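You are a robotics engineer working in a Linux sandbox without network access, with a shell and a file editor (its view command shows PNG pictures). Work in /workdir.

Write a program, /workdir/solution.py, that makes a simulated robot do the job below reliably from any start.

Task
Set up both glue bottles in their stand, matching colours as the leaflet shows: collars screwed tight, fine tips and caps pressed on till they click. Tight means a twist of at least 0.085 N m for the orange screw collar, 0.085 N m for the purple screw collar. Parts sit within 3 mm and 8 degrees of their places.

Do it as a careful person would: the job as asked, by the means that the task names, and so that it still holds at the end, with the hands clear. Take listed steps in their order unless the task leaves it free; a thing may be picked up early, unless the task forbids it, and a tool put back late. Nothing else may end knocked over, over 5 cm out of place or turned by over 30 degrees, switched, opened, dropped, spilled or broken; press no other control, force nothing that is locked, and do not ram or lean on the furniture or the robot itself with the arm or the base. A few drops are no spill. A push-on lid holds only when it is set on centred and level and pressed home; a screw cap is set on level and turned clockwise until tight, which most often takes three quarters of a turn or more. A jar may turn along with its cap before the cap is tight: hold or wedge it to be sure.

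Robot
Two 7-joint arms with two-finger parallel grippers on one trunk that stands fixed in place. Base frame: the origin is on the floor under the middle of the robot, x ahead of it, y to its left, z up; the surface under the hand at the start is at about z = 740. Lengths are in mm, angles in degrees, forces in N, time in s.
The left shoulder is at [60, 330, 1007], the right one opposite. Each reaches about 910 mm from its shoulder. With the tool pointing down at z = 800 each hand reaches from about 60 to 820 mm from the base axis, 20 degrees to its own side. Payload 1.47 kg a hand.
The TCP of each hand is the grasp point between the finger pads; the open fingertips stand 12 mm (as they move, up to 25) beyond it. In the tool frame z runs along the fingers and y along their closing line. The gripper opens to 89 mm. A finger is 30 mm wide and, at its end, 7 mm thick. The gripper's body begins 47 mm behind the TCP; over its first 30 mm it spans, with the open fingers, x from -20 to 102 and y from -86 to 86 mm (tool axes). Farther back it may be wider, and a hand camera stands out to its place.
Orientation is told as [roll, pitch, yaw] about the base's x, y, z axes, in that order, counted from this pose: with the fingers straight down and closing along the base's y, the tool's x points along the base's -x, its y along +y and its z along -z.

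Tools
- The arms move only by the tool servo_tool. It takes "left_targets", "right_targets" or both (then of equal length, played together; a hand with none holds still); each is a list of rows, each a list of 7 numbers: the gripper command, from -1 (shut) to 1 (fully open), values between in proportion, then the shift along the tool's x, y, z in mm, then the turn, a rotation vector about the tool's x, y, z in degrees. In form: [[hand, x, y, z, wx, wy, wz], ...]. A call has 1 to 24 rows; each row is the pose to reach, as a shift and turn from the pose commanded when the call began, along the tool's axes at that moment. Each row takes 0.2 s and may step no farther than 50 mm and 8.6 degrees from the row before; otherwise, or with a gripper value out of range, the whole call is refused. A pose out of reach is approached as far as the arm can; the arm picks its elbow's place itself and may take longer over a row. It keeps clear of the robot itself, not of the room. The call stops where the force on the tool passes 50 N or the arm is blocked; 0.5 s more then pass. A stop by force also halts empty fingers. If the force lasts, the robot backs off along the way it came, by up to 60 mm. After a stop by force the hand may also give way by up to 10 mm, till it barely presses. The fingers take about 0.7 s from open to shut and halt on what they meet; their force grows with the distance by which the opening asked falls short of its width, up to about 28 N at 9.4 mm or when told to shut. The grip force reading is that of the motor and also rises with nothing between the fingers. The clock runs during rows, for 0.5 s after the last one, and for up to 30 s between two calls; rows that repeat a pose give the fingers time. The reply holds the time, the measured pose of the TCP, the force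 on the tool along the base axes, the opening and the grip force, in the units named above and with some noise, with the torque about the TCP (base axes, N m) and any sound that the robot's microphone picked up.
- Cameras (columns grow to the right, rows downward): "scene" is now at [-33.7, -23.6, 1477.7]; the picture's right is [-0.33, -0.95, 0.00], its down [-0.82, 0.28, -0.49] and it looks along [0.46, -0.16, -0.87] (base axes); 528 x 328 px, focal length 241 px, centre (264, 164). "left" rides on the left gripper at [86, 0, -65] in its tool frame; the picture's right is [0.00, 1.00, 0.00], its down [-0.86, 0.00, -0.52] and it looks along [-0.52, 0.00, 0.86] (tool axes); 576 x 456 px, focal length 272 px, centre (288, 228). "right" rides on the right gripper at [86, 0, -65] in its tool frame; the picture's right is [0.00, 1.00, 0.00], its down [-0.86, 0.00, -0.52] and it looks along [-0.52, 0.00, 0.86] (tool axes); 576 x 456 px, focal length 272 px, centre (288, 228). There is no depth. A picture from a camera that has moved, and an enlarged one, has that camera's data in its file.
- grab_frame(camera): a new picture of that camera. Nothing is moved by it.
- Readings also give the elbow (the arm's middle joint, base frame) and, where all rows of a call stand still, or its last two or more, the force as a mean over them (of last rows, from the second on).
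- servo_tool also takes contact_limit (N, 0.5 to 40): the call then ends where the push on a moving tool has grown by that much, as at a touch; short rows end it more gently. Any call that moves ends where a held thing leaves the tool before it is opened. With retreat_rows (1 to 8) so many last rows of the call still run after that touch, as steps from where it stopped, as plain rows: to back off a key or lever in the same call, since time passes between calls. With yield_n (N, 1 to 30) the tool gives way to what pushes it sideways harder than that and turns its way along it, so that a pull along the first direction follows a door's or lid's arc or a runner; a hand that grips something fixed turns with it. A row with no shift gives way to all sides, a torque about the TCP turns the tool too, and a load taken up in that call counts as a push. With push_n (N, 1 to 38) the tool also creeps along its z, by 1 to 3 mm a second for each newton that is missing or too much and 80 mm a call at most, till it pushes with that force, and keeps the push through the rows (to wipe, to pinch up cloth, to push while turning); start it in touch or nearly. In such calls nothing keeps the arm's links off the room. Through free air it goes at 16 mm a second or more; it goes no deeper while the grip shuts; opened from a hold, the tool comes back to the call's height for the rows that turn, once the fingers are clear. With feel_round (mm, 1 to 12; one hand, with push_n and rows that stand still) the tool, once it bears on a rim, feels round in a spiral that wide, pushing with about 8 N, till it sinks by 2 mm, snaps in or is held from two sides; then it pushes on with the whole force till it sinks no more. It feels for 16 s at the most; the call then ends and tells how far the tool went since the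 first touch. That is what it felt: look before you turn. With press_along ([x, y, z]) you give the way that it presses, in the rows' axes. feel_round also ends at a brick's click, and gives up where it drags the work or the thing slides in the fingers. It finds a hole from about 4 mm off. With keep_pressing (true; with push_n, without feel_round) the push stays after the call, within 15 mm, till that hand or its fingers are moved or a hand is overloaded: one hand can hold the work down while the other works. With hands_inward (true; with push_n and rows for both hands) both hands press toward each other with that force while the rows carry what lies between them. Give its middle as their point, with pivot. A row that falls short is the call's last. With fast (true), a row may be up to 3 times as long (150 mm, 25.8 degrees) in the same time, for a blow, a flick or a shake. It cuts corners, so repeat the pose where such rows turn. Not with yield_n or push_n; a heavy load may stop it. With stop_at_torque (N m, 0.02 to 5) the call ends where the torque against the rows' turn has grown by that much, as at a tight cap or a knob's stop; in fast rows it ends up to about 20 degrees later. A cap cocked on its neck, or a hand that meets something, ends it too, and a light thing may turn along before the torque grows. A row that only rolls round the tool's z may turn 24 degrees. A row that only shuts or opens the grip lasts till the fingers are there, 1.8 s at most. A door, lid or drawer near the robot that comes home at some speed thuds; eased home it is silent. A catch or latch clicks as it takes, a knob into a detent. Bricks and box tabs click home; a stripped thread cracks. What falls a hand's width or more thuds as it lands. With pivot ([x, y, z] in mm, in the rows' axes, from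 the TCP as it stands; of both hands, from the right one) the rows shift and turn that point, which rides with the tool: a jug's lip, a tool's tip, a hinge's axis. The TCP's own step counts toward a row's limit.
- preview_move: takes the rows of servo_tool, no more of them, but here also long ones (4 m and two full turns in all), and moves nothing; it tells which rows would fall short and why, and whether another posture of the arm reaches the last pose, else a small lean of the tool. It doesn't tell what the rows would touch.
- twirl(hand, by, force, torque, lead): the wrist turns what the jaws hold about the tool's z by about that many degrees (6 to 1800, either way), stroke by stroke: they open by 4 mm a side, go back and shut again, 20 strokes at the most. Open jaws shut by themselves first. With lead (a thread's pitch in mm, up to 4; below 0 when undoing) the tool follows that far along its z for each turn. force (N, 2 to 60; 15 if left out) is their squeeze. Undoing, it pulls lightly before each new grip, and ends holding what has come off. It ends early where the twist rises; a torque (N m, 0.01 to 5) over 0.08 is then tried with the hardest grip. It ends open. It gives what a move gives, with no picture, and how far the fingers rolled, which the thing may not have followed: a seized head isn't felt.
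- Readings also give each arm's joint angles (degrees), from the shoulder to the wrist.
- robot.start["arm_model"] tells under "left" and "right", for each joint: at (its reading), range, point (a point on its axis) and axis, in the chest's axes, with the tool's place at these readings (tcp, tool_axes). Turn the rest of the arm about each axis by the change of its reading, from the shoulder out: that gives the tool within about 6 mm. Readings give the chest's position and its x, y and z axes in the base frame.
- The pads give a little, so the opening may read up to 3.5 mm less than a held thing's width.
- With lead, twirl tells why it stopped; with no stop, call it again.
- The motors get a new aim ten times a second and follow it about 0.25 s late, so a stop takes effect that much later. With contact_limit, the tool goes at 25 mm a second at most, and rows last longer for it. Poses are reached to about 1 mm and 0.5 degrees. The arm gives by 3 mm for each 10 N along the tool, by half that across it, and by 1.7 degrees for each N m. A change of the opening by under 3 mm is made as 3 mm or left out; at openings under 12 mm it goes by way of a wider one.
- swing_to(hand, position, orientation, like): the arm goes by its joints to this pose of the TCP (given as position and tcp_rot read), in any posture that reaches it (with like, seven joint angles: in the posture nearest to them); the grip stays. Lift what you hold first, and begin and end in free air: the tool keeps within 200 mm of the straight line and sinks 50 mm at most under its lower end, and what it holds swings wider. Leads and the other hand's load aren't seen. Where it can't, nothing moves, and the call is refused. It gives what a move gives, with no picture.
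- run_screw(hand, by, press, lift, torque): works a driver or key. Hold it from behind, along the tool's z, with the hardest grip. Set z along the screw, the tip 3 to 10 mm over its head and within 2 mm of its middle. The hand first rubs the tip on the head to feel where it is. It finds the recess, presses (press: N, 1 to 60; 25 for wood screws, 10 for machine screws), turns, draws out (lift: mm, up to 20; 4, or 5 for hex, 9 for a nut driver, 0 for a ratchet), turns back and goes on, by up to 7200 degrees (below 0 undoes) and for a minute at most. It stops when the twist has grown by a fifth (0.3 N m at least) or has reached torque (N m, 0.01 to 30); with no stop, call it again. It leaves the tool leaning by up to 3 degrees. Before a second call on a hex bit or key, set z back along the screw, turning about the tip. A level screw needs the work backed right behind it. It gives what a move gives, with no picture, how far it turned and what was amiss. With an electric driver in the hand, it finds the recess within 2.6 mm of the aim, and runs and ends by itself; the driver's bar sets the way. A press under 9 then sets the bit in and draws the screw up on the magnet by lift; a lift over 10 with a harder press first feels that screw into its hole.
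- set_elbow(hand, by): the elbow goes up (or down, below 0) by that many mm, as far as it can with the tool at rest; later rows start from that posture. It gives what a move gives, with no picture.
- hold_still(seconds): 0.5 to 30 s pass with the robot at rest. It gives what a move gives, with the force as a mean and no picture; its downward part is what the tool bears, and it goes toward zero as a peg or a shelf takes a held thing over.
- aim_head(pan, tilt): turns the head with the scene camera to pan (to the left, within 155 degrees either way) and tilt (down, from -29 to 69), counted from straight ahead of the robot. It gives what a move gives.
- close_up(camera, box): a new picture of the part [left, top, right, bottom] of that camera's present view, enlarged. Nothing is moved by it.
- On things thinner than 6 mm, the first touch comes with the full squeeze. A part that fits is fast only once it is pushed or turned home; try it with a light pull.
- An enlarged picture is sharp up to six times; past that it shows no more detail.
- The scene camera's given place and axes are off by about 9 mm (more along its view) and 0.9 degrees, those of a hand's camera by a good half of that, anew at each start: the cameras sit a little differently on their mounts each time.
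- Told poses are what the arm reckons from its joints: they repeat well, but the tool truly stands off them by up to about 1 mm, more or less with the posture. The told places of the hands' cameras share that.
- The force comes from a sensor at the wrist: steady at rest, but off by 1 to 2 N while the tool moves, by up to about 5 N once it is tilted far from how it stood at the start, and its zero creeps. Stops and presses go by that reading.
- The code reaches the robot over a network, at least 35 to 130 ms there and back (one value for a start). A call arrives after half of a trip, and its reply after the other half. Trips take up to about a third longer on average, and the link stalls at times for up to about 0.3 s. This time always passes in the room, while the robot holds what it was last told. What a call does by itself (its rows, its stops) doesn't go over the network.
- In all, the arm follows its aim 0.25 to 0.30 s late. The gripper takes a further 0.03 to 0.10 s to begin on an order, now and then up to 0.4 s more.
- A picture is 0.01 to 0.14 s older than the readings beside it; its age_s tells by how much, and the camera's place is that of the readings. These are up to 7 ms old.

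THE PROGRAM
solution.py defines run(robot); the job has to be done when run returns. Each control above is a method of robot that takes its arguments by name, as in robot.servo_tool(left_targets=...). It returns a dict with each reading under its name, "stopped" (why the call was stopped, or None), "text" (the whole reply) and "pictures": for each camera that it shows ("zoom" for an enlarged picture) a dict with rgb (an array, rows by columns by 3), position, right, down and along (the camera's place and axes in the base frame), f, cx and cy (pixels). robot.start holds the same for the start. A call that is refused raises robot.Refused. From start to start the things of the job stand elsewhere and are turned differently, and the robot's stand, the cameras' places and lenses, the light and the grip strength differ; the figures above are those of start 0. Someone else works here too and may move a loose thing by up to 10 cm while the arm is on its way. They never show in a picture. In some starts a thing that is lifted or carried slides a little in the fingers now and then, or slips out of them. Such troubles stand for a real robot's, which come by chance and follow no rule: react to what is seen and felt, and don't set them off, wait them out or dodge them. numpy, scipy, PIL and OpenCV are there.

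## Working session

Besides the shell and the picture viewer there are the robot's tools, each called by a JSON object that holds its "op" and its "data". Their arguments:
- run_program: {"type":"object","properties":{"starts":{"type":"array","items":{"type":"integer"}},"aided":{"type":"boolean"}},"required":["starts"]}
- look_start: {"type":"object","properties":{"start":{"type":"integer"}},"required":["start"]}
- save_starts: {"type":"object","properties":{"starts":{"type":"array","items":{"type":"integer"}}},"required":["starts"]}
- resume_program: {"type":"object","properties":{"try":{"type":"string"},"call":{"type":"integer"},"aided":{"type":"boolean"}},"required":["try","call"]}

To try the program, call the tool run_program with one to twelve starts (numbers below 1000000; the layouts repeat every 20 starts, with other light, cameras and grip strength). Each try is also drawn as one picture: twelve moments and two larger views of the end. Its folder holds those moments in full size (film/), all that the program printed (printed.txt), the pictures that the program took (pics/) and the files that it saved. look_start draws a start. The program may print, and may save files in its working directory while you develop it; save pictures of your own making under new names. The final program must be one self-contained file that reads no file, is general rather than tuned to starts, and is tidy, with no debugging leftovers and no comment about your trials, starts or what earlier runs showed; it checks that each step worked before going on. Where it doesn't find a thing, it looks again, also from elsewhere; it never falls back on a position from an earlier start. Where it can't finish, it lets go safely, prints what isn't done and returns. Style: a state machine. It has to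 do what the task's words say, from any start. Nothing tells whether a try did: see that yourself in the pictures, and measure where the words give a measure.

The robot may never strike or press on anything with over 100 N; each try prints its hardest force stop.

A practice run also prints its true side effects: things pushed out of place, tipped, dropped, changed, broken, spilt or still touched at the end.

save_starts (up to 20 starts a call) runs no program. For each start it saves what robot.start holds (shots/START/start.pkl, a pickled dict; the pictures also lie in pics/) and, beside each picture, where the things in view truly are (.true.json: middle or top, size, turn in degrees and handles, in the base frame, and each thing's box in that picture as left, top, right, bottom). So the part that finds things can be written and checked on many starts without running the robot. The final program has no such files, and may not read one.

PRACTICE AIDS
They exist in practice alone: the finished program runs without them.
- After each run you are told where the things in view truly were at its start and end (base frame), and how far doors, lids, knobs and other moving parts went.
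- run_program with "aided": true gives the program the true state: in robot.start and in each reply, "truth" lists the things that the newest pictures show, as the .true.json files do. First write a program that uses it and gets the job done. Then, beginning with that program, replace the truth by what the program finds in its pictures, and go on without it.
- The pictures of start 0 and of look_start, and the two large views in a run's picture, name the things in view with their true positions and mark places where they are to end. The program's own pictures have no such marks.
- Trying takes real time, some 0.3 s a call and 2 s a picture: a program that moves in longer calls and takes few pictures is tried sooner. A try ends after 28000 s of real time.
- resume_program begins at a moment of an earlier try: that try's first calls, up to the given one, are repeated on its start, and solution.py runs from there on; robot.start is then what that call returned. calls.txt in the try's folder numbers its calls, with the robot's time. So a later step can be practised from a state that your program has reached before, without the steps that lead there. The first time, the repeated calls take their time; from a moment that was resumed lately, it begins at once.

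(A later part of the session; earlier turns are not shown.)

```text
      #1603 l p[529.5  90.9 902.7] r[ -0.3  -0.6 179.8] F[ 1.2 -1.2  9.3] T[0.03, -0.06, 0.0] gap 0.0
      #1604 l p[530.   90.6 902.9] r[ -0.4  -0.8 179.8] F[ 0.9 -0.9  5.3] T[0.05, -0.05, 0.0] gap 0.0
      #1605 l p[530.1  90.6 902.9] r[  -0.3   -0.4 -179.7] F[ 0.9 -0.8  3.3] T[0.08, -0.01, -0.01] gap 0.0
      #1606 l p[529.7  90.7 902.9] r[ -0.2  -0.3 179.8] F[ 0.7 -0.8  2.6] T[0.09, 0.01, 0.01] gap 0.0
      #1607 l p[529.7  90.7 902.9] r[ -0.2  -0.3 179.8] F[ 0.7 -0.9  2.5] T[0.09, 0.0, 0.0] gap 0.0
      #1608 l p[530.7  90.4 903. ] r[   0.2   -0.3 -179.7] F[ 0.1 -0.4  0.7] T[0.08, 0.0, 0.0] gap 0.0
    #1608 press -> (False, np.float64(-3.9888283906864217))
#1610 t2080 cpu36 CHECK orange cap left
    #1615 measure_fitted orange bottle sup 0.89 miss 0.12 c[530.4 170.7 793.6] tilt 0.1 hd 91 | err[ 0.4 -0.3  0.6] tilt 0 yaw -88.0
    #1615 measure_fitted orange collar sup 0.88 miss 0.14 c[530.4 170.8 831.6] tilt 0.0 hd 92 | err[ 0.4 -0.2 -0.4] tilt 0 yaw 129.0
    #1615 measure_fitted orange tip sup 0.72 miss 0.20 c[530.5 170.9 854.7] tilt 0.0 hd 90 | err[ 0.5 -0.1  0.7] tilt 0 yaw 42.0
    #1615 check orange cap sup 0.94 miss 0.14 c[530.4 170.9 862.1] tilt 0.1 hd 89 | err[ 0.4 -0.1  0.1] tilt 0 yaw 16.0
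the orange cap is in its place
#1615 t2086 cpu36 FINISH orange cap left
not done: purple cap

start 7: the program ran to its end; ended at 1405 s after 933 calls; force stops 0; side effects: none; picture: runs/027_start7/film.png
truly, at the start (base frame, mm): orange label glue bottle middle [497.0, -62.0, 787.0], turned 85.0 degrees; purple label glue bottle middle [513.0, 360.0, 787.0], turned 2.0 degrees; orange screw collar middle [290.0, 110.0, 761.0], turned 39.0 degrees; orange fine tip middle [261.0, 262.0, 749.0], turned -156.0 degrees; orange tall cap middle [315.0, -186.0, 747.0], turned -133.0 degrees; purple screw collar middle [292.0, -129.0, 761.0], turned -46.0 degrees; purple fine tip middle [299.0, -15.0, 756.0], turned -78.0 degrees; purple tall cap middle [343.0, 348.0, 756.0], turned -25.0 degrees; glue bottle stand middle [430.0, 130.0, 763.0], turned -90.0 degrees; glue parts board middle [395.0, 130.0, 749.0], turned -90.0 degrees; foam sticker f middle [540.0, -373.0, 754.0], turned -90.0 degrees; foam sticker p middle [618.0, -373.0, 754.0], turned -90.0 degrees; red foam heart middle [537.0, -439.0, 754.0], turned -90.0 degrees; glue bottle leaflet middle [703.0, 230.0, 873.0], turned -89.0 degrees
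truly, at the end (base frame, mm): orange label glue bottle middle [431.0, 170.0, 793.0], turned -92.0 degrees; purple label glue bottle middle [360.0, 96.0, 761.0], turned -169.0 degrees; orange screw collar middle [431.0, 170.0, 832.0], turned 144.0 degrees; orange fine tip middle [431.0, 170.0, 854.0], turned -44.0 degrees; orange tall cap middle [431.0, 170.0, 862.0], turned -164.0 degrees; purple screw collar middle [353.0, 133.0, 762.0], turned 11.0 degrees; purple fine tip middle [316.0, 50.0, 767.0], turned 75.0 degrees; purple tall cap middle [343.0, 348.0, 756.0], turned -25.0 degrees; foam sticker o middle [540.0, -505.0, 754.0], turned -90.0 degrees; red foam heart middle [537.0, -439.0, 754.0], turned -90.0 degrees; foam sticker f middle [540.0, -373.0, 754.0], turned -90.0 degrees; foam sticker n middle [618.0, -505.0, 754.0], turned -90.0 degrees; foam sticker c middle [618.0, -439.0, 754.0], turned -90.0 degrees
14.4
      #908 r p[430.5 169.9 898.8] r[  0.4   0.3 179.8] F[ 0.4  0.  -0.6] T[-0.01, 0.04, 0.0] gap 14.4
      #909 r p[430.9 170.1 897.1] r[  0.   -0.3 179.8] F[-0.2 -0.1  0.5] T[0.0, -0.04, 0.0] gap 14.4
      #910 r p[431.  169.9 893.6] r[  0.   -0.3 179.8] F[ 0.1 -0.1  0.4] T[0.02, 0.01, 0.0] gap 14.4
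      #911 r p[431.8 170.4 891.5] r[  0.4   0.3 179.8] F[-0.2  0.2  0. ] T[-0.03, -0.04, 0.0] gap 14.4
      #912 r p[430.7 170.9 890.5] r[  0.    0.1 179.8] F[ 0.1 -0.7  3.1] T[-0.04, 0.01, 0.0] gap 14.4
      #913 r p[431.2 170.7 890.4] r[ -0.1   0.1 179.8] F[-0.5 -0.6  5.5] T[-0.06, 0.0, 0.0] gap 14.4
      #914 r p[430.6 169.9 890.4] r[ -0.3   0.2 179.9] F[-0.2  0.5  7.1] T[0.01, -0.02, 0.0] gap 14.4
      #915 r p[431.1 170.2 890.2] r[ -0.3   0.2 179.9] F[-0.1  0.1 11. ] T[-0.08, 0.05, 0.0] gap 14.4
      #916 r p[431.2 170.3 890.1] r[  -0.1    0.  -180. ] F[-0.4  0.4 13.4] T[-0.05, -0.04, 0.01] gap 14.4
      #917 r p[431.2 170.5 890. ] r[ -0.2   0.1 180. ] F[-0.4 -0.2 15.5] T[-0.06, -0.04, 0.0] gap 14.4
      #918 None ['heard: snap']
      #918 r p[430.9 170.1 888.7] r[  -0.3    0.1 -180. ] F[-0.6  0.4 18.1] T[-0.14, 0.0, 0.0] gap 14.4
      #919 r p[430.6 170.1 888.8] r[  0.3   0.  179.6] F[ 0.   1.1 11.7] T[0.03, -0.04, 0.01] gap 14.4
      #920 r p[430.5 170.  889. ] r[  0.5  -0.2 179.6] F[0.2 1.5 6.7] T[0.02, -0.07, 0.01] gap 14.4
      #921 r p[431.  169.9 889. ] r[  0.4  -0.3 179.7] F[-0.3  0.6  4. ] T[0.0, -0.03, 0.0] gap 14.4
      #922 r p[430.9 169.9 889. ] r[  0.5  -0.3 179.7] F[-0.1  0.7  3. ] T[0.0, -0.02, 0.0] gap 14.4
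      #923 r p[431.6 169.6 889. ] r[  0.3  -0.4 179.7] F[-0.9  0.8  2.7] T[0.01, -0.02, 0.01] gap 14.4
      #924 r p[431.2 169.8 889. ] r[  0.4  -0.3 179.7] F[-0.5  0.5  1.1] T[-0.01, -0.05, 0.01] gap 14.4
    #924 press -> (True, np.float64(-0.7956536054506387))
#926 t1393 cpu51 CHECK orange cap right
    #932 measure_fitted orange bottle sup 0.86 miss 0.17 c[431.3 170.2 793.8] tilt 0.0 hd 88 | err[0.3 0.2 0.8] tilt 0 yaw -92.0
    #932 measure_fitted orange collar sup 0.92 miss 0.12 c[431.2 170.1 831.7] tilt 0.0 hd 91 | err[ 0.2  0.1 -0.3] tilt 0 yaw 144.0
    #932 measure_fitted orange tip sup 0.80 miss 0.12 c[431.1 170.1 854.3] tilt 0.0 hd 89 | err[0.1 0.1 0.3] tilt 0 yaw -44.0
    #932 check orange cap sup 0.99 miss 0.11 c[431.  170.2 862.1] tilt 0.6 hd 89 | err[0.  0.2 0.1] tilt 0 yaw -164.0
the orange cap is in its place
#932 t1402 cpu51 FINISH orange cap right
not done: purple collar, purple tip, purple cap

start 12: the program ran to its end; ended at 3048 s after 2341 calls; force stops 0; side effects: none; picture: runs/027_start12/film.png
truly, at the start (base frame, mm): orange label glue bottle middle [646.0, 2.0, 778.0], turned 79.0 degrees; purple label glue bottle middle [624.0, 78.0, 787.0], turned 24.0 degrees; orange screw collar middle [509.0, -183.0, 761.0], turned -11.0 degrees; orange fine tip middle [453.0, 258.0, 756.0], turned -49.0 degrees; orange tall cap middle [330.0, -40.0, 747.0], turned -51.0 degrees; purple screw collar middle [406.0, -196.0, 761.0], turned -131.0 degrees; purple fine tip middle [447.0, -208.0, 756.0], turned -35.0 degrees; purple tall cap middle [381.0, 217.0, 756.0], turned 13.0 degrees; glue bottle stand middle [530.0, -20.0, 763.0], turned -90.0 degrees; glue parts board middle [495.0, -20.0, 749.0], turned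 -90.0 degrees; glue bottle leaflet middle [790.0, 39.0, 873.0], turned -87.0 degrees
truly, at the end (base frame, mm): orange label glue bottle middle [530.0, 21.0, 793.0], turned -89.0 degrees; purple label glue bottle middle [529.0, -58.0, 793.0], turned 86.0 degrees; orange screw collar middle [530.0, 21.0, 832.0], turned -39.0 degrees; orange fine tip middle [530.0, 21.0, 854.0], turned -19.0 degrees; orange tall cap middle [530.0, 21.0, 862.0], turned 43.0 degrees; purple screw collar middle [529.0, -58.0, 832.0], turned -144.0 degrees; purple fine tip middle [529.0, -58.0, 854.0], turned -112.0 degrees; purple tall cap middle [529.0, -58.0, 862.0], turned -15.0 degrees; red foam heart middle [637.0, -589.0, 754.0], turned -90.0 degrees; foam sticker f middle [640.0, -523.0, 754.0], turned -90.0 degrees; foam sticker o middle [640.0, -655.0, 754.0], turned -90.0 degrees
6] F[0.2 0.4 3.3] T[0.04, 0.16, 0.0] gap 14.5
      #2313 l p[530.   20.2 877.5] r[ -0.2  -0.2 147.6] F[-0.1  0.6  1.8] T[0.08, 0.17, 0.0] gap 14.5
    #2313 press -> (False, np.float64(-9.280461060263633))
      #2318 l p[529.8  21.2 916.6] r[  0.2   0.2 179.8] F[0.5 0.1 0.8] T[-0.01, 0.09, 0.0] gap 0.0
      #2319 l p[530.  21. 913.] r[  0.2   0.2 179.8] F[ 0.6 -0.2  0.9] T[0.04, 0.11, -0.01] gap 0.0
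      #2320 l p[528.9  20.9 911.2] r[   0.1   -0.3 -179.7] F[ 0.4 -0.1  0.9] T[0.02, 0.08, -0.01] gap 0.0
      #2321 l p[530.2  21.2 908.1] r[ -0.4  -0.3 179.8] F[ 0.4 -0.2  0.9] T[0.03, 0.08, -0.01] gap 0.0
      #2322 l p[530.   21.1 906.2] r[   0.2    0.2 -179.7] F[ 0.4 -0.3  0.7] T[0.06, 0.09, -0.01] gap 0.0
      #2323 l p[529.7  21.2 903.9] r[  0.1   0.2 179.8] F[ 0.6 -0.1  0.6] T[0.02, 0.11, -0.01] gap 0.0
      #2324 l p[530.3  20.7 903.5] r[ -0.2   0.  179.8] F[0.8 0.1 3.3] T[0.03, 0.12, 0.0] gap 0.0
      #2325 l p[530.3  20.8 903.4] r[  -0.1    0.2 -179.7] F[0.  0.1 6.2] T[-0.02, 0.09, -0.01] gap 0.0
      #2326 l p[530.2  20.9 903.3] r[   0.3    0.3 -179.9] F[0.3 0.2 9.9] T[0.05, 0.08, -0.01] gap 0.0
      #2327 l p[530.1  21.  903.2] r[   0.5    0.4 -179.9] F[ 0.3  0.1 12.5] T[0.03, 0.08, -0.01] gap 0.0
      #2328 l p[530.   21.  903.1] r[   0.5    0.3 -179.9] F[ 0.8  0.4 16. ] T[-0.01, 0.09, -0.01] gap 0.0
      #2329 l p[530.2  20.7 903. ] r[  0.    0.3 179.7] F[ 0.2  0.4 18.9] T[0.02, 0.1, 0.01] gap 0.0
      #2330 l p[530.1  20.8 903. ] r[   0.1    0.5 -179.8] F[ 0.6  0.  20.8] T[0.04, 0.15, -0.02] gap 0.0
      #2331 l p[529.7  21.2 902.4] r[   0.4    0.3 -179.9] F[ 0.6 -0.3 24.6] T[0.04, 0.09, -0.02] gap 0.0
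      #2332 l p[529.5  21.2 902.6] r[ -0.1  -0.1 180. ] F[ 2.  -1.2 18.1] T[0.0, 0.01, -0.01] gap 0.0
      #2333 l p[529.8  21.1 902.7] r[ -0.3  -0.4 180. ] F[ 1.6 -1.  12.1] T[0.02, 0.06, -0.01] gap 0.0
      #2334 l p[529.2  21.  903.3] r[ -0.6  -0.7 180. ] F[ 1.6 -0.7  7.5] T[0.03, 0.08, -0.01] gap 0.0
      #2335 l p[529.4  21.1 903.3] r[ -0.4  -0.4 180. ] F[ 0.9 -0.8  4.9] T[0.04, 0.05, 0.0] gap 0.0
      #2336 l p[528.8  22.1 903.5] r[ -0.3  -0.3 180. ] F[ 0.6 -0.6  3.1] T[0.04, 0.04, 0.0] gap 0.0
      #2337 l p[529.6  21.1 903.2] r[  0.2  -0.3 180. ] F[ 0.8 -0.3  3. ] T[0.04, 0.06, 0.0] gap 0.0
      #2338 l p[530.7  21.3 903.3] r[  0.2  -0.4 180. ] F[ 0.3 -0.1  1.5] T[0.03, 0.09, 0.0] gap 0.0
    #2338 press -> (False, np.float64(-4.171081639492513))
#2340 t3046 cpu51 FINISH orange cap left
not done: orange cap, purple cap

start 14: the program ran to its end; ended at 1167 s after 762 calls; force stops 0; side effects: none; picture: runs/027_start14/film.png
truly, at the start (base frame, mm): orange label glue bottle middle [652.0, -135.0, 787.0], turned 18.0 degrees; purple label glue bottle middle [662.0, 125.0, 787.0], turned 154.0 degrees; orange screw collar middle [454.0, 174.0, 761.0], turned 88.0 degrees; orange fine tip middle [560.0, 184.0, 756.0], turned -155.0 degrees; orange tall cap middle [511.0, -222.0, 756.0], turned 78.0 degrees; purple screw collar middle [403.0, -162.0, 756.0], turned -59.0 degrees; purple fine tip middle [398.0, 150.0, 748.0], turned 180.0 degrees; purple tall cap middle [432.0, 72.0, 756.0], turned -154.0 degrees; glue bottle stand middle [580.0, -20.0, 763.0], turned -90.0 degrees; glue parts board middle [545.0, -20.0, 749.0], turned -90.0 degrees
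truly, at the end (base frame, mm): orange label glue bottle middle [580.0, 20.0, 793.0], turned -90.0 degrees; purple label glue bottle middle [580.0, -61.0, 793.0], turned -89.0 degrees; orange screw collar middle [580.0, 20.0, 832.0], turned 62.0 degrees; orange fine tip middle [580.0, 20.0, 854.0], turned -75.0 degrees; orange tall cap middle [580.0, 20.0, 862.0], turned 17.0 degrees; purple screw collar middle [580.0, -61.0, 832.0], turned -52.0 degrees; purple fine tip middle [580.0, -61.0, 854.0], turned -18.0 degrees; purple tall cap middle [580.0, -61.0, 862.0], turned -13.0 degrees
.    1.9 180. ] F[ 0.  -0.7 13.3] T[-0.12, 0.19, -0.01] gap 14.5
      #737 r p[579.4 -60.6 884.6] r[  0.1   1.8 180. ] F[ 0.3 -0.2 16.7] T[-0.1, 0.13, 0.0] gap 14.5
      #738 r p[579.6 -60.8 884.6] r[ -0.1   1.4 180. ] F[ 1.4  0.7 19. ] T[-0.05, 0.12, 0.0] gap 14.5
      #739 r p[579.8 -60.8 884.4] r[ -0.1   1.5 180. ] F[-0.1 -0.1 22.9] T[-0.06, 0.14, 0.0] gap 14.5
      #740 None ['heard: snap']
      #740 r p[579.2 -61.2 883.2] r[ -0.2   1.7 180. ] F[ 2.1  0.7 23.2] T[-0.06, 0.16, 0.01] gap 14.5
      #741 r p[579.1 -61.1 883.2] r[  0.1   1.3 180. ] F[ 2.5  1.3 17.2] T[0.0, 0.06, 0.0] gap 14.5
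      #742 r p[578.8 -61.1 883.3] r[  0.3   1.  180. ] F[ 2.5  1.1 11.4] T[0.0, 0.04, 0.01] gap 14.5
      #743 r p[578.8 -61.4 883.4] r[  0.4   0.7 180. ] F[1.9 1.5 6.4] T[0.01, 0.03, 0.01] gap 14.5
      #744 r p[578.6 -61.6 883.4] r[   0.2    0.8 -180. ] F[1.2 1.  3.4] T[-0.02, 0.07, 0.01] gap 14.5
      #745 r p[578.9 -61.4 883.3] r[  0.4   0.7 180. ] F[1.1 0.5 2.8] T[-0.05, 0.08, 0.01] gap 14.5
      #746 r p[579.  -61.4 883.3] r[  0.4   0.7 180. ] F[1.1 0.3 2.9] T[-0.04, 0.08, 0.01] gap 14.5
      #747 r p[579.3 -60.7 883.4] r[  0.4   1.1 180. ] F[0.6 0.2 1.2] T[-0.06, 0.14, 0.0] gap 14.5
    #747 press -> (True, np.float64(0.2670435699656082))
#749 t1143 cpu28 CHECK purple cap right
    #755 measure_fitted purple bottle sup 0.86 miss 0.12 c[579.1 -60.4 793.4] tilt 0.0 hd 92 | err[-0.9  0.6  0.4] tilt 0 yaw -89.0
    #755 measure_fitted purple collar sup 0.97 miss 0.10 c[579.2 -60.5 831.4] tilt 0.0 hd 87 | err[-0.8  0.5 -0.6] tilt 0 yaw -52.0
    #755 measure_fitted purple tip sup 0.60 miss 0.06 c[579.3 -60.5 853.4] tilt 0.0 hd 88 | err[-0.7  0.5 -0.6] tilt 0 yaw -18.0
    #755 check purple cap sup 0.98 miss 0.13 c[579.2 -60.5 861.8] tilt 0.6 hd 90 | err[-0.8  0.5 -0.2] tilt 0 yaw -13.0
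the purple cap is in its place
#755 t1152 cpu28 CHECK orange cap right
    #761 measure_fitted orange bottle sup 0.86 miss 0.11 c[579.8  19.5 793.6] tilt 0.1 hd 90 | err[-0.2 -0.5  0.6] tilt 0 yaw -90.0
    #761 measure_fitted orange collar sup 0.90 miss 0.18 c[579.9  19.6 831.6] tilt 0.0 hd 92 | err[-0.1 -0.4 -0.4] tilt 0 yaw 62.0
    #761 measure_fitted orange tip sup 0.76 miss 0.15 c[580.   19.7 853.9] tilt 0.0 hd 86 | err[ 0.  -0.3 -0.1] tilt 0 yaw -75.0
    #761 check orange cap sup 0.82 miss 0.21 c[579.9  19.8 861.8] tilt 0.7 hd 91 | err[-0.1 -0.2 -0.2] tilt 0 yaw 17.0
the orange cap is in its place
#761 t1163 cpu28 FINISH orange cap right
both glue bottles are set up

start 16: the program ran to its end; ended at 981 s after 665 calls; force stops 0; side effects: none; picture: runs/027_start16/film.png
truly, at the start (base frame, mm): orange label glue bottle middle [570.0, -69.0, 787.0], turned -134.0 degrees; purple label glue bottle middle [529.0, 302.0, 787.0], turned -174.0 degrees; orange screw collar middle [440.0, 231.0, 761.0], turned -37.0 degrees; orange fine tip middle [432.0, 288.0, 756.0], turned -23.0 degrees; orange tall cap middle [356.0, -202.0, 756.0], turned 9.0 degrees; purple screw collar middle [301.0, 46.0, 756.0], turned -74.0 degrees; purple fine tip middle [445.0, 188.0, 756.0], turned -129.0 degrees; purple tall cap middle [363.0, 297.0, 756.0], turned -42.0 degrees; glue bottle stand middle [480.0, 30.0, 763.0], turned -90.0 degrees; glue parts board middle [445.0, 30.0, 749.0], turned -90.0 degrees
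truly, at the end (base frame, mm): orange label glue bottle middle [480.0, 70.0, 793.0], turned 92.0 degrees; purple label glue bottle middle [480.0, -11.0, 793.0], turned -89.0 degrees; orange screw collar middle [480.0, 70.0, 832.0], turned -11.0 degrees; orange fine tip middle [480.0, 70.0, 854.0], turned -14.0 degrees; orange tall cap middle [480.0, 70.0, 862.0], turned -15.0 degrees; purple screw collar middle [480.0, -11.0, 832.0], turned -71.0 degrees; purple fine tip middle [480.0, -11.0, 854.0], turned -17.0 degrees; purple tall cap middle [480.0, -11.0, 862.0], turned -98.0 degrees; red foam heart middle [587.0, -539.0, 754.0], turned -90.0 degrees; foam sticker o middle [590.0, -605.0, 754.0], turned -90.0 degrees; foam sticker f middle [590.0, -473.0, 754.0], turned -90.0 degrees
0.0] gap 14.8
      #640 r p[478.6 -11.5 889.2] r[  -0.5    1.1 -180. ] F[-0.1  0.2 -0.1] T[-0.03, -0.02, 0.0] gap 14.8
      #641 r p[479.6 -11.3 886.8] r[   0.1    0.6 -180. ] F[-0.1  0.3  0.4] T[-0.06, -0.01, 0.0] gap 14.8
      #642 r p[478.2 -11.4 884.7] r[   0.     0.6 -180. ] F[ 0.2 -0.1  0.3] T[0.02, 0.02, 0.01] gap 14.8
      #643 r p[479.7 -11.3 883.8] r[  -0.5    1.1 -180. ] F[-0.8 -0.1  3.5] T[-0.06, -0.01, 0.01] gap 14.8
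      #644 r p[479.3 -11.5 883.4] r[  -0.2    0.8 -179.9] F[-1.   0.4  6.1] T[-0.08, -0.01, 0.0] gap 14.8
      #645 r p[479.1 -11.4 883.2] r[  -0.3    1.  -180. ] F[-0.5 -0.2  8.5] T[-0.05, -0.04, 0.01] gap 14.8
      #646 None ['heard: snap']
      #646 r p[478.8 -11.8 882.3] r[  -0.3    0.9 -179.9] F[-1.5 -0.2 12.1] T[-0.13, 0.11, 0.01] gap 14.8
      #647 r p[478.8 -11.7 882.4] r[  -0.2    0.8 -179.9] F[0.3 0.8 4.7] T[-0.06, 0.04, 0.01] gap 14.8
      #648 r p[479.1 -11.5 882.4] r[  -0.1    0.6 -180. ] F[-0.8 -0.5  3.7] T[-0.07, 0.03, 0.01] gap 14.8
      #649 r p[478.6 -11.5 882.5] r[   0.     0.6 -180. ] F[0.1 0.  2.8] T[-0.06, 0.03, 0.01] gap 14.8
      #650 r p[478.5 -11.5 882.5] r[   0.     0.6 -180. ] F[-0.2  0.4  0.6] T[-0.08, 0.01, 0.01] gap 14.8
    #650 press -> (True, np.float64(-0.06487122365876985))
#652 t958 cpu22 CHECK purple cap right
    #658 measure_fitted purple bottle sup 0.82 miss 0.14 c[479.6 -10.8 793.6] tilt 0.0 hd 91 | err[-0.4  0.2  0.6] tilt 0 yaw -89.0
    #658 measure_fitted purple collar sup 0.88 miss 0.15 c[479.7 -10.8 831.4] tilt 0.0 hd 91 | err[-0.3  0.2 -0.6] tilt 0 yaw -71.0
    #658 measure_fitted purple tip sup 0.68 miss 0.10 c[479.9 -10.9 854. ] tilt 0.0 hd 90 | err[-0.1  0.1 -0. ] tilt 0 yaw -17.0
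    #658 check purple cap sup 0.94 miss 0.13 c[479.8 -10.7 861.9] tilt 0.1 hd 92 | err[-0.2  0.3 -0.1] tilt 0 yaw -98.0
the purple cap is in its place
#658 t966 cpu22 CHECK orange cap right
    #664 measure_fitted orange bottle sup 0.90 miss 0.12 c[479.7  69.7 793.4] tilt 0.1 hd 91 | err[-0.3 -0.3  0.4] tilt 0 yaw 92.0
    #664 measure_fitted orange collar sup 0.88 miss 0.15 c[479.7  69.9 831.4] tilt 0.0 hd 92 | err[-0.3 -0.1 -0.6] tilt 0 yaw -11.0
    #664 measure_fitted orange tip sup 0.80 miss 0.12 c[479.8  69.8 854.1] tilt 0.0 hd 92 | err[-0.2 -0.2  0.1] tilt 0 yaw -14.0
    #664 check orange cap sup 0.93 miss 0.12 c[479.9  69.9 862. ] tilt 0.3 hd 91 | err[-0.1 -0.1 -0. ] tilt 0 yaw -15.0
the orange cap is in its place
#664 t976 cpu22 FINISH orange cap right
both glue bottles are set up

start 19: the program ran to its end; ended at 2618 s after 2068 calls; force stops 1, the hardest at 50 N; side effects: none; picture: runs/027_start19/film.png
truly, at the start (base frame, mm): orange label glue bottle middle [509.0, -158.0, 787.0], turned 162.0 degrees; purple label glue bottle middle [506.0, 115.0, 787.0], turned -29.0 degrees; orange screw collar middle [282.0, -20.0, 761.0], turned 29.0 degrees; orange fine tip middle [413.0, 232.0, 756.0], turned -160.0 degrees; orange tall cap middle [213.0, -149.0, 747.0], turned 141.0 degrees; purple screw collar middle [278.0, -135.0, 761.0], turned 66.0 degrees; purple fine tip middle [397.0, -335.0, 747.0], turned 168.0 degrees; purple tall cap middle [411.0, 164.0, 756.0], turned 1.0 degrees; glue bottle stand middle [430.0, -20.0, 763.0], turned -90.0 degrees; glue bottle leaflet middle [674.0, -12.0, 873.0], turned -97.0 degrees; glue parts board middle [395.0, -20.0, 749.0], turned -90.0 degrees; foam sticker f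 middle [540.0, -523.0, 754.0], turned -90.0 degrees; red foam heart middle [537.0, -589.0, 754.0], turned -90.0 degrees; foam sticker p middle [618.0, -523.0, 754.0], turned -90.0 degrees; foam sticker c middle [618.0, -589.0, 754.0], turned -90.0 degrees; foam sticker o middle [540.0, -655.0, 754.0], turned -90.0 degrees
truly, at the end (base frame, mm): orange label glue bottle middle [431.0, 18.0, 793.0], turned -86.0 degrees; purple label glue bottle middle [430.0, -61.0, 793.0], turned 94.0 degrees; orange screw collar middle [431.0, 18.0, 832.0], turned -8.0 degrees; orange fine tip middle [431.0, 18.0, 854.0], turned 53.0 degrees; orange tall cap middle [431.0, 18.0, 862.0], turned -29.0 degrees; purple screw collar middle [430.0, -61.0, 832.0], turned 24.0 degrees; purple fine tip middle [430.0, -61.0, 854.0], turned 163.0 degrees; purple tall cap middle [430.0, -61.0, 862.0], turned -14.0 degrees; red foam heart middle [537.0, -589.0, 754.0], turned -90.0 degrees; foam sticker f middle [540.0, -523.0, 754.0], turned -90.0 degrees; foam sticker o middle [540.0, -655.0, 754.0], turned -90.0 degrees; foam sticker c middle [618.0, -589.0, 754.0], turned -90.0 degrees; foam sticker p middle [618.0, -523.0, 754.0], turned -90.0 degrees; foam sticker n middle [618.0, -655.0, 754.0], turned -90.0 degrees
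7 -61.1 883.3] r[   0.3    0.4 -149.5] F[-1.1 -1.4  8.5] T[0.01, 0.02, -0.01] gap 14.3
      #2041 r p[430.8 -61.3 883.3] r[   0.     0.5 -149.5] F[-1.2 -1.  11.4] T[-0.02, -0.04, -0.01] gap 14.3
      #2042 r p[430.7 -61.3 883.2] r[   0.     0.6 -149.5] F[-0.5 -0.3 14.1] T[0.01, -0.06, -0.01] gap 14.3
      #2043 r p[430.5 -61.5 883. ] r[   0.     0.8 -149.5] F[-0.4 -0.3 18. ] T[0.01, -0.06, -0.02] gap 14.3
      #2044 r p[430.7 -61.5 882.9] r[   0.     0.6 -149.5] F[-0.8  0.3 21. ] T[0.05, -0.04, -0.01] gap 14.3
      #2045 r p[430.8 -61.4 882.8] r[   0.1    0.6 -149.5] F[-1.1 -0.8 25.8] T[-0.05, 0.0, -0.01] gap 14.3
      #2046 r p[430.9 -61.6 882. ] r[  -0.1    0.5 -149.5] F[ 0.3  0.1 27.4] T[-0.05, -0.04, -0.01] gap 14.3
      #2047 r p[430.2 -61.8 878.4] r[  -0.2    0.5 -149.5] F[ 2.   1.1 24.4] T[0.1, -0.04, -0.02] gap 14.3
      #2048 r p[429.8 -61.8 878.5] r[  -0.1    0.  -149.5] F[ 2.   1.3 17.8] T[0.12, -0.17, -0.02] gap 14.3
      #2049 r p[429.3 -62.1 878.6] r[   0.2   -0.2 -149.4] F[ 1.1  1.9 11. ] T[0.11, -0.1, -0.02] gap 14.3
      #2050 r p[428.8 -62.9 878.8] r[   0.3   -0.6 -149.4] F[1.2 1.6 3.6] T[0.1, -0.08, -0.02] gap 14.3
      #2051 r p[429.8 -62.7 878.7] r[  -0.1   -0.5 -149.4] F[0.4 0.4 3.6] T[0.08, -0.01, -0.02] gap 14.3
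      #2052 r p[429.8 -62.4 878.7] r[  -0.1   -0.6 -149.4] F[0.6 0.  2.9] T[0.05, 0.0, -0.02] gap 14.3
      #2053 r p[429.5 -61.3 878.8] r[   0.3   -0.3 -149.4] F[-0.1 -0.2  0.4] T[-0.01, 0.02, -0.01] gap 14.3
    #2053 press -> (False, np.float64(-9.314058058868113))
      #2058 r p[430.4 -62.4 917.5] r[ -0.2   0.  179.8] F[-0.3  0.2  0.9] T[-0.04, -0.04, -0.02] gap 0.0
      #2059 r p[429.4 -62.  915. ] r[   0.3   -0.1 -179.7] F[0.  0.2 0.6] T[-0.04, 0.02, -0.02] gap 0.0
      #2060 r p[430.4 -61.8 912.1] r[  0.2  -0.1 179.8] F[0.2 0.  0.4] T[0.0, 0.04, -0.02] gap 0.0
      #2061 r p[430.3 -62.1 909.9] r[  0.2   0.  179.8] F[-0.1 -0.4  0.7] T[0.06, 0.0, -0.02] gap 0.0
      #2062 r p[430.3 -62.  907.5] r[  -0.2    0.  -179.7] F[ 0.2 -0.2  0.4] T[0.01, 0.04, -0.02] gap 0.0
      #2063 r p[430.2 -62.  904.2] r[  -0.3    0.  -179.7] F[ 0.1 -0.1  0.6] T[0.0, 0.02, -0.02] gap 0.0
      #2064 r p[429.4 -61.6 903.4] r[  0.2   0.1 179.7] F[ 0.  -0.5  3.4] T[0.03, -0.06, -0.02] gap 0.0
      #2065 r p[430.6 -61.7 903.2] r[  0.2   0.  179.8] F[-0.4 -0.2  1.8] T[0.03, -0.04, -0.02] gap 0.0
    #2065 press -> (False, np.float64(-4.415993240957164))
#2067 t2616 cpu43 FINISH purple cap right
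not done: orange cap, purple cap

start 2: the program ran to its end; ended at 1272 s after 835 calls; force stops 0; side effects: none; picture: runs/027_start2/film.png
truly, at the start (base frame, mm): orange label glue bottle middle [493.0, -208.0, 787.0], turned -176.0 degrees; purple label glue bottle middle [500.0, 273.0, 787.0], turned 51.0 degrees; orange screw collar middle [322.0, -49.0, 761.0], turned -166.0 degrees; orange fine tip middle [321.0, 331.0, 756.0], turned -164.0 degrees; orange tall cap middle [361.0, -237.0, 747.0], turned -106.0 degrees; purple screw collar middle [420.0, -97.0, 761.0], turned -144.0 degrees; purple fine tip middle [288.0, 45.0, 756.0], turned 137.0 degrees; purple tall cap middle [271.0, 327.0, 756.0], turned -90.0 degrees; glue bottle stand middle [430.0, 80.0, 763.0], turned -90.0 degrees; glue parts board middle [395.0, 80.0, 749.0], turned -90.0 degrees; foam sticker f middle [540.0, -423.0, 754.0], turned -90.0 degrees; red foam heart middle [537.0, -489.0, 754.0], turned -90.0 degrees; foam sticker p middle [618.0, -423.0, 754.0], turned -90.0 degrees; glue bottle leaflet middle [687.0, -38.0, 873.0], turned -101.0 degrees
truly, at the end (base frame, mm): orange label glue bottle middle [431.0, 120.0, 793.0], turned 92.0 degrees; purple label glue bottle middle [429.0, 41.0, 793.0], turned 90.0 degrees; orange screw collar middle [431.0, 120.0, 832.0], turned -108.0 degrees; orange fine tip middle [431.0, 120.0, 854.0], turned -14.0 degrees; orange tall cap middle [431.0, 120.0, 862.0], turned -75.0 degrees; purple screw collar middle [429.0, 41.0, 832.0], turned 179.0 degrees; purple fine tip middle [429.0, 41.0, 854.0], turned 18.0 degrees; purple tall cap middle [429.0, 41.0, 862.0], turned -16.0 degrees; foam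 sticker o middle [540.0, -555.0, 754.0], turned -90.0 degrees; red foam heart middle [537.0, -489.0, 754.0], turned -90.0 degrees; foam sticker f middle [540.0, -423.0, 754.0], turned -90.0 degrees; foam sticker n middle [618.0, -555.0, 754.0], turned -90.0 degrees; foam sticker c middle [618.0, -489.0, 754.0], turned -90.0 degrees; foam sticker p middle [618.0, -423.0, 754.0], turned -90.0 degrees
.4 -0.9  1.7] T[0.24, 0.11, -0.01] gap 14.4
      #810 l p[429.2  39.6 886.2] r[  -0.1    0.7 -180. ] F[ 0.4 -0.9  5.2] T[0.26, 0.14, -0.01] gap 14.4
      #811 l p[429.3  39.4 886.1] r[  -0.1    0.7 -180. ] F[-0.4  0.3  8.6] T[0.27, 0.18, -0.01] gap 14.4
      #812 l p[429.3  39.3 886. ] r[   0.    1. -180.] F[-0.7  0.3 12.9] T[0.3, 0.16, -0.01] gap 14.4
      #813 l p[429.4  39.6 885.9] r[  0.3   1.1 180. ] F[-0.8 -1.5 15.4] T[0.26, 0.16, -0.01] gap 14.4
      #814 l p[429.4  39.4 885.8] r[  0.    1.3 179.9] F[-0.6 -0.4 18.2] T[0.19, 0.12, -0.01] gap 14.4
      #815 None ['heard: snap']
      #815 l p[429.3  39.5 884.4] r[  0.    1.  179.9] F[ 0.1 -0.3 21.4] T[0.16, 0.13, -0.01] gap 14.4
      #816 l p[429.2  39.6 884.5] r[ -0.1   0.7 179.9] F[ 1.9 -2.6 13. ] T[0.15, 0.0, -0.01] gap 14.4
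      #817 l p[428.5  40.3 884.8] r[ -0.4   0.3 179.9] F[ 1.6 -2.   5.7] T[0.1, 0.02, -0.01] gap 14.4
      #818 l p[428.3  40.5 884.8] r[ -0.6   0.1 179.9] F[ 1.1 -1.2  1.8] T[0.1, -0.02, -0.01] gap 14.4
      #819 l p[428.8  40.2 884.9] r[  -0.5    0.2 -179.6] F[-0.1 -0.3  3.1] T[0.15, 0.09, -0.02] gap 14.4
      #820 l p[428.5  40.2 884.9] r[ -0.6   0.6 179.8] F[ 0.3 -1.4 -0.7] T[0.22, 0.11, -0.01] gap 14.4
    #820 press -> (True, np.float64(-0.8222725580942551))
#822 t1251 cpu31 CHECK purple cap left
    #828 measure_fitted purple bottle sup 0.83 miss 0.13 c[429.   41.4 793.6] tilt 0.0 hd 91 | err[-0.   0.4  0.6] tilt 0 yaw 90.0
    #828 measure_fitted purple collar sup 0.85 miss 0.17 c[429.1  41.3 831.6] tilt 0.0 hd 91 | err[ 0.1  0.3 -0.4] tilt 0 yaw 179.0
    #828 measure_fitted purple tip sup 0.72 miss 0.16 c[429.2  41.2 854.6] tilt 0.0 hd 90 | err[0.2 0.2 0.6] tilt 0 yaw 18.0
    #828 check purple cap sup 0.92 miss 0.16 c[429.2  41.2 862.1] tilt 0.2 hd 92 | err[0.2 0.2 0.1] tilt 0 yaw -16.0
the purple cap is in its place
#828 t1258 cpu31 CHECK orange cap left
    #834 measure_fitted orange bottle sup 0.88 miss 0.13 c[430.5 119.9 793.8] tilt 0.1 hd 92 | err[-0.5 -0.1  0.8] tilt 0 yaw 92.0
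    #834 measure_fitted orange collar sup 0.88 miss 0.19 c[430.5 120.  831.7] tilt 0.0 hd 89 | err[-0.5 -0.  -0.3] tilt 0 yaw -108.0
    #834 measure_fitted orange tip sup 0.72 miss 0.14 c[430.4 120.  854.1] tilt 0.0 hd 91 | err[-0.6 -0.   0.1] tilt 0 yaw -14.0
    #834 check orange cap sup 0.86 miss 0.15 c[430.4 119.9 862.2] tilt 0.8 hd 90 | err[-0.6 -0.1  0.2] tilt 0 yaw -75.0
the orange cap is in its place
#834 t1268 cpu31 FINISH orange cap left
both glue bottles are set up

start 3: the program ran to its end; ended at 1204 s after 795 calls; force stops 0; side effects: none; picture: runs/027_start3/film.png
truly, at the start (base frame, mm): orange label glue bottle middle [592.0, -84.0, 778.0], turned -103.0 degrees; purple label glue bottle middle [563.0, 252.0, 787.0], turned 65.0 degrees; orange screw collar middle [416.0, 336.0, 752.0], turned 57.0 degrees; orange fine tip middle [472.0, 245.0, 756.0], turned -103.0 degrees; orange tall cap middle [446.0, -143.0, 756.0], turned -78.0 degrees; purple screw collar middle [406.0, -218.0, 761.0], turned 69.0 degrees; purple fine tip middle [342.0, -112.0, 756.0], turned 16.0 degrees; purple tall cap middle [373.0, 168.0, 756.0], turned -96.0 degrees; glue bottle stand middle [480.0, -20.0, 763.0], turned -90.0 degrees; glue parts board middle [445.0, -20.0, 749.0], turned -90.0 degrees; glue bottle leaflet middle [755.0, 30.0, 873.0], turned -95.0 degrees
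truly, at the end (base frame, mm): orange label glue bottle middle [479.0, 20.0, 793.0], turned 91.0 degrees; purple label glue bottle middle [480.0, -61.0, 793.0], turned 91.0 degrees; orange screw collar middle [479.0, 20.0, 832.0], turned 55.0 degrees; orange fine tip middle [479.0, 20.0, 854.0], turned -21.0 degrees; orange tall cap middle [479.0, 20.0, 862.0], turned -11.0 degrees; purple screw collar middle [480.0, -61.0, 832.0], turned 54.0 degrees; purple fine tip middle [480.0, -61.0, 854.0], turned 161.0 degrees; purple tall cap middle [480.0, -61.0, 862.0], turned -16.0 degrees; red foam heart middle [587.0, -589.0, 754.0], turned -90.0 degrees; foam sticker f middle [590.0, -523.0, 754.0], turned -90.0 degrees; foam sticker o middle [590.0, -655.0, 754.0], turned -90.0 degrees
  -0.2  0.3] T[0.04, 0.0, 0.0] gap 14.5
      #770 r p[479.5 -60.6 897.3] r[  0.1   0.2 180. ] F[-0.2 -0.4  0.2] T[0.08, -0.02, 0.0] gap 14.5
      #771 r p[479.9 -61.5 894.2] r[  0.1   0.2 180. ] F[-0.1 -0.3  0.6] T[0.06, -0.02, 0.01] gap 14.5
      #772 r p[479.7 -60.6 891.7] r[   0.6    0.2 -180. ] F[-0.1 -0.2  0.4] T[0.04, -0.02, 0.0] gap 14.5
      #773 r p[480.4 -60.  891.8] r[  0.5   0.3 180. ] F[-0.6 -0.7  4. ] T[0.03, 0.01, 0.0] gap 14.5
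      #774 r p[480.7 -60.5 891.6] r[  0.    0.  179.9] F[-1.  -0.8  7.8] T[-0.02, 0.04, -0.01] gap 14.5
      #775 r p[480.1 -60.9 891.3] r[ -0.2   0.2 179.9] F[-0.4 -0.6 10. ] T[0.02, 0.0, 0.0] gap 14.5
      #776 None ['heard: snap']
      #776 r p[479.6 -60.7 890.3] r[   0.2    0.3 -179.9] F[-1.  -1.3 12.2] T[-0.01, 0.07, 0.01] gap 14.5
      #777 r p[479.3 -60.7 890.4] r[   0.2    0.2 -179.9] F[0.3 0.1 5.7] T[0.08, 0.01, 0.0] gap 14.5
      #778 r p[479.2 -60.9 890.5] r[   0.2    0.1 -179.9] F[-0.1  0.4  3. ] T[0.1, -0.03, 0.0] gap 14.5
      #779 r p[479.4 -60.7 890.4] r[   0.4   -0.1 -179.9] F[-0.1 -0.1  2.7] T[0.11, -0.05, 0.0] gap 14.5
      #780 r p[479.9 -61.2 890.5] r[   0.3   -0.2 -179.9] F[-0.4  0.3  0.7] T[0.14, -0.01, 0.0] gap 14.5
    #780 press -> (True, np.float64(-0.0326869762810702))
#782 t1181 cpu32 CHECK purple cap right
    #788 measure_fitted purple bottle sup 0.86 miss 0.10 c[479.5 -61.4 793.9] tilt 0.0 hd 92 | err[-0.5 -0.4  0.9] tilt 0 yaw 91.0
    #788 measure_fitted purple collar sup 0.92 miss 0.11 c[479.6 -61.3 831.9] tilt 0.0 hd 84 | err[-0.4 -0.3 -0.1] tilt 0 yaw 54.0
    #788 measure_fitted purple tip sup 0.68 miss 0.08 c[479.7 -61.3 854. ] tilt 0.0 hd 88 | err[-0.3 -0.3  0. ] tilt 0 yaw 161.0
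    #788 check purple cap sup 0.94 miss 0.12 c[479.7 -61.3 862.2] tilt 0.3 hd 89 | err[-0.3 -0.3  0.2] tilt 0 yaw -16.0
the purple cap is in its place
#788 t1189 cpu32 CHECK orange cap right
    #794 measure_fitted orange bottle sup 0.82 miss 0.14 c[479.   19.7 793.7] tilt 0.0 hd 90 | err[-0.  -0.3  0.7] tilt 0 yaw 91.0
    #794 measure_fitted orange collar sup 0.88 miss 0.16 c[479.   19.7 831.7] tilt 0.0 hd 91 | err[-0.  -0.3 -0.3] tilt 0 yaw 55.0
    #794 measure_fitted orange tip sup 0.84 miss 0.11 c[479.2  19.9 854.3] tilt 0.0 hd 89 | err[ 0.2 -0.1  0.3] tilt 0 yaw -21.0
    #794 check orange cap sup 0.97 miss 0.14 c[479.1  19.8 862.3] tilt 0.2 hd 91 | err[ 0.1 -0.2  0.3] tilt 0 yaw -11.0
the orange cap is in its place
#794 t1201 cpu32 FINISH orange cap right
both glue bottles are set up

start 9: the program ran to its end; ended at 1158 s after 750 calls; force stops 0; side effects: none; picture: runs/027_start9/film.png
truly, at the start (base frame, mm): orange label glue bottle middle [601.0, -169.0, 787.0], turned -123.0 degrees; purple label glue bottle middle [670.0, -91.0, 787.0], turned 11.0 degrees; orange screw collar middle [462.0, 296.0, 761.0], turned -36.0 degrees; orange fine tip middle [583.0, 315.0, 756.0], turned -38.0 degrees; orange tall cap middle [554.0, -240.0, 756.0], turned -15.0 degrees; purple screw collar middle [511.0, -250.0, 761.0], turned 60.0 degrees; purple fine tip middle [425.0, -67.0, 756.0], turned -52.0 degrees; purple tall cap middle [477.0, 232.0, 756.0], turned -91.0 degrees; glue bottle stand middle [580.0, 30.0, 763.0], turned -90.0 degrees; glue parts board middle [545.0, 30.0, 749.0], turned -90.0 degrees
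truly, at the end (base frame, mm): orange label glue bottle middle [581.0, 71.0, 793.0], turned 90.0 degrees; purple label glue bottle middle [465.0, 30.0, 787.0], turned -88.0 degrees; orange screw collar middle [581.0, 71.0, 832.0], turned -32.0 degrees; orange fine tip middle [581.0, 71.0, 854.0], turned 15.0 degrees; orange tall cap middle [581.0, 71.0, 862.0], turned -13.0 degrees; purple screw collar middle [511.0, -250.0, 761.0], turned 60.0 degrees; purple tall cap middle [477.0, 232.0, 756.0], turned -91.0 degrees
 -0.4  0.4] T[0.08, -0.12, 0.0] gap 14.5
      #726 l p[580.   70.2 899.2] r[  -0.2    1.1 -179.8] F[-1.  -0.3  0. ] T[0.05, -0.16, 0.0] gap 14.5
      #727 l p[579.8  71.5 897.4] r[  -0.2    1.1 -179.8] F[-0.9 -0.3  0.1] T[0.06, -0.14, 0.01] gap 14.5
      #728 l p[579.7  69.9 894. ] r[  -0.2    1.1 -179.8] F[-0.8 -0.3 -0.1] T[0.06, -0.12, 0.01] gap 14.5
      #729 l p[579.8  70.1 892.1] r[   0.3    1.6 -179.7] F[-1.  -0.4  0.3] T[0.08, -0.15, 0.0] gap 14.5
      #730 l p[580.4  70.7 889.2] r[  -0.2    1.2 -179.8] F[-1.  -0.1 -0.1] T[0.02, -0.14, 0.0] gap 14.5
      #731 l p[580.1  70.8 886.9] r[  -0.2    1.2 -179.8] F[-0.8 -0.4  0.1] T[0.07, -0.13, 0.0] gap 14.5
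      #732 l p[580.1  70.  885.9] r[  -0.2    1.2 -179.8] F[-1.1  0.   2.5] T[0.1, -0.09, 0.01] gap 14.5
      #733 l p[579.8  70.6 885.8] r[   0.4    1.3 -179.8] F[-1.5 -0.2  5.9] T[0.08, -0.08, 0.01] gap 14.5
      #734 l p[580.1  70.2 885.7] r[   0.     1.7 -179.8] F[-1.9  0.7  8.9] T[0.09, -0.06, 0.0] gap 14.5
      #735 l p[580.3  70.3 885.6] r[   0.2    1.6 -179.8] F[-2.5  0.5 12.5] T[0.11, -0.07, 0.0] gap 14.5
      #736 l p[580.2  70.1 885.4] r[   0.     1.4 -179.8] F[-1.8  0.7 14.8] T[0.09, -0.09, 0.0] gap 14.5
      #737 None ['heard: snap']
      #737 l p[580.3  70.7 884.3] r[   0.     1.3 -179.8] F[-3.   0.6 16.5] T[0.08, -0.02, 0.0] gap 14.5
      #738 l p[580.2  70.6 884.4] r[   0.     1.3 -179.8] F[-0.3 -0.1 10.8] T[0.05, -0.11, 0.0] gap 14.5
      #739 l p[579.3  70.2 884.6] r[  -0.2    1.  -179.8] F[-0.1  0.   4.8] T[0.04, -0.17, 0.0] gap 14.5
      #740 l p[579.8  70.6 884.5] r[  -0.2    0.8 -179.8] F[-0.2 -0.8  2.6] T[0.05, -0.11, 0.01] gap 14.5
      #741 l p[579.5  70.6 884.5] r[  -0.2    1.2 -179.8] F[-0.8 -0.2  0.9] T[0.0, -0.08, 0.01] gap 14.5
    #741 press -> (True, np.float64(-0.22791842595290746))
#743 t1146 cpu30 CHECK orange cap left
    #749 measure_fitted orange bottle sup 0.88 miss 0.12 c[580.8  70.6 793.8] tilt 0.0 hd 89 | err[-0.2 -0.4  0.8] tilt 0 yaw 90.0
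    #749 measure_fitted orange collar sup 0.86 miss 0.19 c[580.7  70.7 831.8] tilt 0.0 hd 89 | err[-0.3 -0.3 -0.2] tilt 0 yaw -32.0
    #749 measure_fitted orange tip sup 0.76 miss 0.12 c[580.7  70.7 854.5] tilt 0.0 hd 89 | err[-0.3 -0.3  0.5] tilt 0 yaw 15.0
    #749 check orange cap sup 0.96 miss 0.13 c[580.5  70.6 862.3] tilt 0.8 hd 88 | err[-0.5 -0.4  0.3] tilt 0 yaw -13.0
the orange cap is in its place
#749 t1155 cpu30 FINISH orange cap left
not done: purple bottle, purple collar, purple tip, purple cap

start 17: the program ran to its end; ended at 1398 s after 866 calls; force stops 0; side effects: none; picture: runs/027_start17/film.png
truly, at the start (base frame, mm): orange label glue bottle middle [658.0, -60.0, 787.0], turned 180.0 degrees; purple label glue bottle middle [650.0, 296.0, 778.0], turned 63.0 degrees; orange screw collar middle [455.0, 114.0, 761.0], turned 178.0 degrees; orange fine tip middle [395.0, -29.0, 745.0], turned 176.0 degrees; orange tall cap middle [424.0, -242.0, 756.0], turned 50.0 degrees; purple screw collar middle [400.0, -131.0, 752.0], turned 70.0 degrees; purple fine tip middle [533.0, 145.0, 756.0], turned 73.0 degrees; purple tall cap middle [461.0, 254.0, 756.0], turned -70.0 degrees; glue parts board middle [545.0, -20.0, 749.0], turned -90.0 degrees; glue bottle stand middle [580.0, -20.0, 763.0], turned -90.0 degrees
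truly, at the end (base frame, mm): orange label glue bottle middle [579.0, 18.0, 793.0], turned 91.0 degrees; purple label glue bottle middle [579.0, -61.0, 793.0], turned 92.0 degrees; orange screw collar middle [579.0, 18.0, 832.0], turned -156.0 degrees; orange tall cap middle [424.0, -242.0, 756.0], turned 52.0 degrees; purple screw collar middle [579.0, -61.0, 832.0], turned 53.0 degrees; purple fine tip middle [579.0, -61.0, 854.0], turned 15.0 degrees; purple tall cap middle [579.0, -61.0, 862.0], turned 13.0 degrees
01] gap 14.4
      #841 r p[579.  -61.1 887.4] r[  0.   -0.4 180. ] F[0.6 0.2 0.3] T[-0.04, 0.05, 0.01] gap 14.4
      #842 r p[579.3 -61.8 884.8] r[  0.   -0.4 180. ] F[0.5 0.3 0.2] T[-0.03, 0.04, 0.01] gap 14.4
      #843 r p[579.8 -61.  884.4] r[  0.   -0.3 180. ] F[0.3 0.2 3.5] T[-0.07, 0.09, 0.01] gap 14.4
      #844 r p[579.6 -61.1 884.3] r[  -0.1   -0.2 -180. ] F[0.  0.7 5.5] T[-0.05, 0.06, 0.02] gap 14.4
      #845 r p[579.6 -61.2 884.2] r[ -0.4  -0.1 180. ] F[0.1 0.2 9.2] T[-0.08, 0.05, 0.02] gap 14.4
      #846 r p[579.5 -61.4 884.1] r[  -0.6    0.2 -180. ] F[ 0.6  1.  11.3] T[-0.05, 0.06, 0.02] gap 14.4
      #847 r p[579.8 -61.3 884. ] r[  -0.5   -0.1 -179.9] F[-0.4  0.6 14.9] T[-0.08, 0.1, 0.01] gap 14.4
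      #848 r p[579.7 -61.1 884. ] r[   0.    -0.1 -179.9] F[ 0.1  1.4 17.7] T[-0.02, 0.08, 0.01] gap 14.4
      #849 r p[579.6 -61.2 883.9] r[   0.     0.2 -179.9] F[ 0.   0.8 21.3] T[-0.06, 0.1, 0.01] gap 14.4
      #850 None ['heard: snap']
      #850 r p[579.2 -61.2 882.9] r[  -0.3    0.  -179.8] F[ 0.7  2.2 22.1] T[-0.02, 0.04, 0.0] gap 14.4
      #851 r p[579.3 -61.4 882.9] r[ -0.3  -0.5 179.8] F[ 1.7  2.9 15.6] T[0.02, -0.04, 0.02] gap 14.4
      #852 r p[578.6 -62.6 883.1] r[  0.2  -0.7 179.8] F[1.8 2.8 9.5] T[0.03, -0.1, 0.01] gap 14.4
      #853 r p[578.9 -62.7 883.1] r[  0.   -0.9 179.8] F[1.4 2.2 6.4] T[-0.05, -0.05, 0.0] gap 14.4
      #854 r p[579.1 -62.1 883. ] r[   0.5   -1.  -179.7] F[1.7 0.8 3.2] T[-0.03, -0.04, -0.01] gap 14.4
      #855 r p[579.4 -61.8 883.1] r[   0.5   -1.  -179.7] F[0.6 0.2 2.9] T[-0.03, 0.01, 0.0] gap 14.4
      #856 r p[578.8 -61.6 883.3] r[  0.   -0.4 179.8] F[ 0.8 -0.4  2.8] T[-0.09, 0.05, 0.01] gap 14.4
      #857 r p[579.6 -62.1 883.2] r[  0.   -0.5 179.8] F[0.2 0.3 1.6] T[-0.08, 0.08, 0.01] gap 14.4
    #857 press -> (True, np.float64(-0.49116547782671205))
#859 t1385 cpu36 CHECK purple cap right
    #865 measure_fitted purple bottle sup 0.86 miss 0.11 c[578.9 -61.  793.3] tilt 0.0 hd 92 | err[-0.1  0.   0.3] tilt 0 yaw 92.0
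    #865 measure_fitted purple collar sup 0.92 miss 0.11 c[578.9 -61.  831.2] tilt 0.0 hd 86 | err[-0.1 -0.  -0.8] tilt 0 yaw 53.0
    #865 measure_fitted purple tip sup 0.80 miss 0.07 c[578.9 -61.  854. ] tilt 0.0 hd 90 | err[-0.1  0.  -0. ] tilt 0 yaw 15.0
    #865 check purple cap sup 0.91 miss 0.20 c[578.9 -61.  861.3] tilt 0.1 hd 90 | err[-0.1  0.  -0.7] tilt 0 yaw 13.0
the purple cap is in its place
#865 t1394 cpu36 FINISH purple cap right
not done: orange tip, orange cap
```

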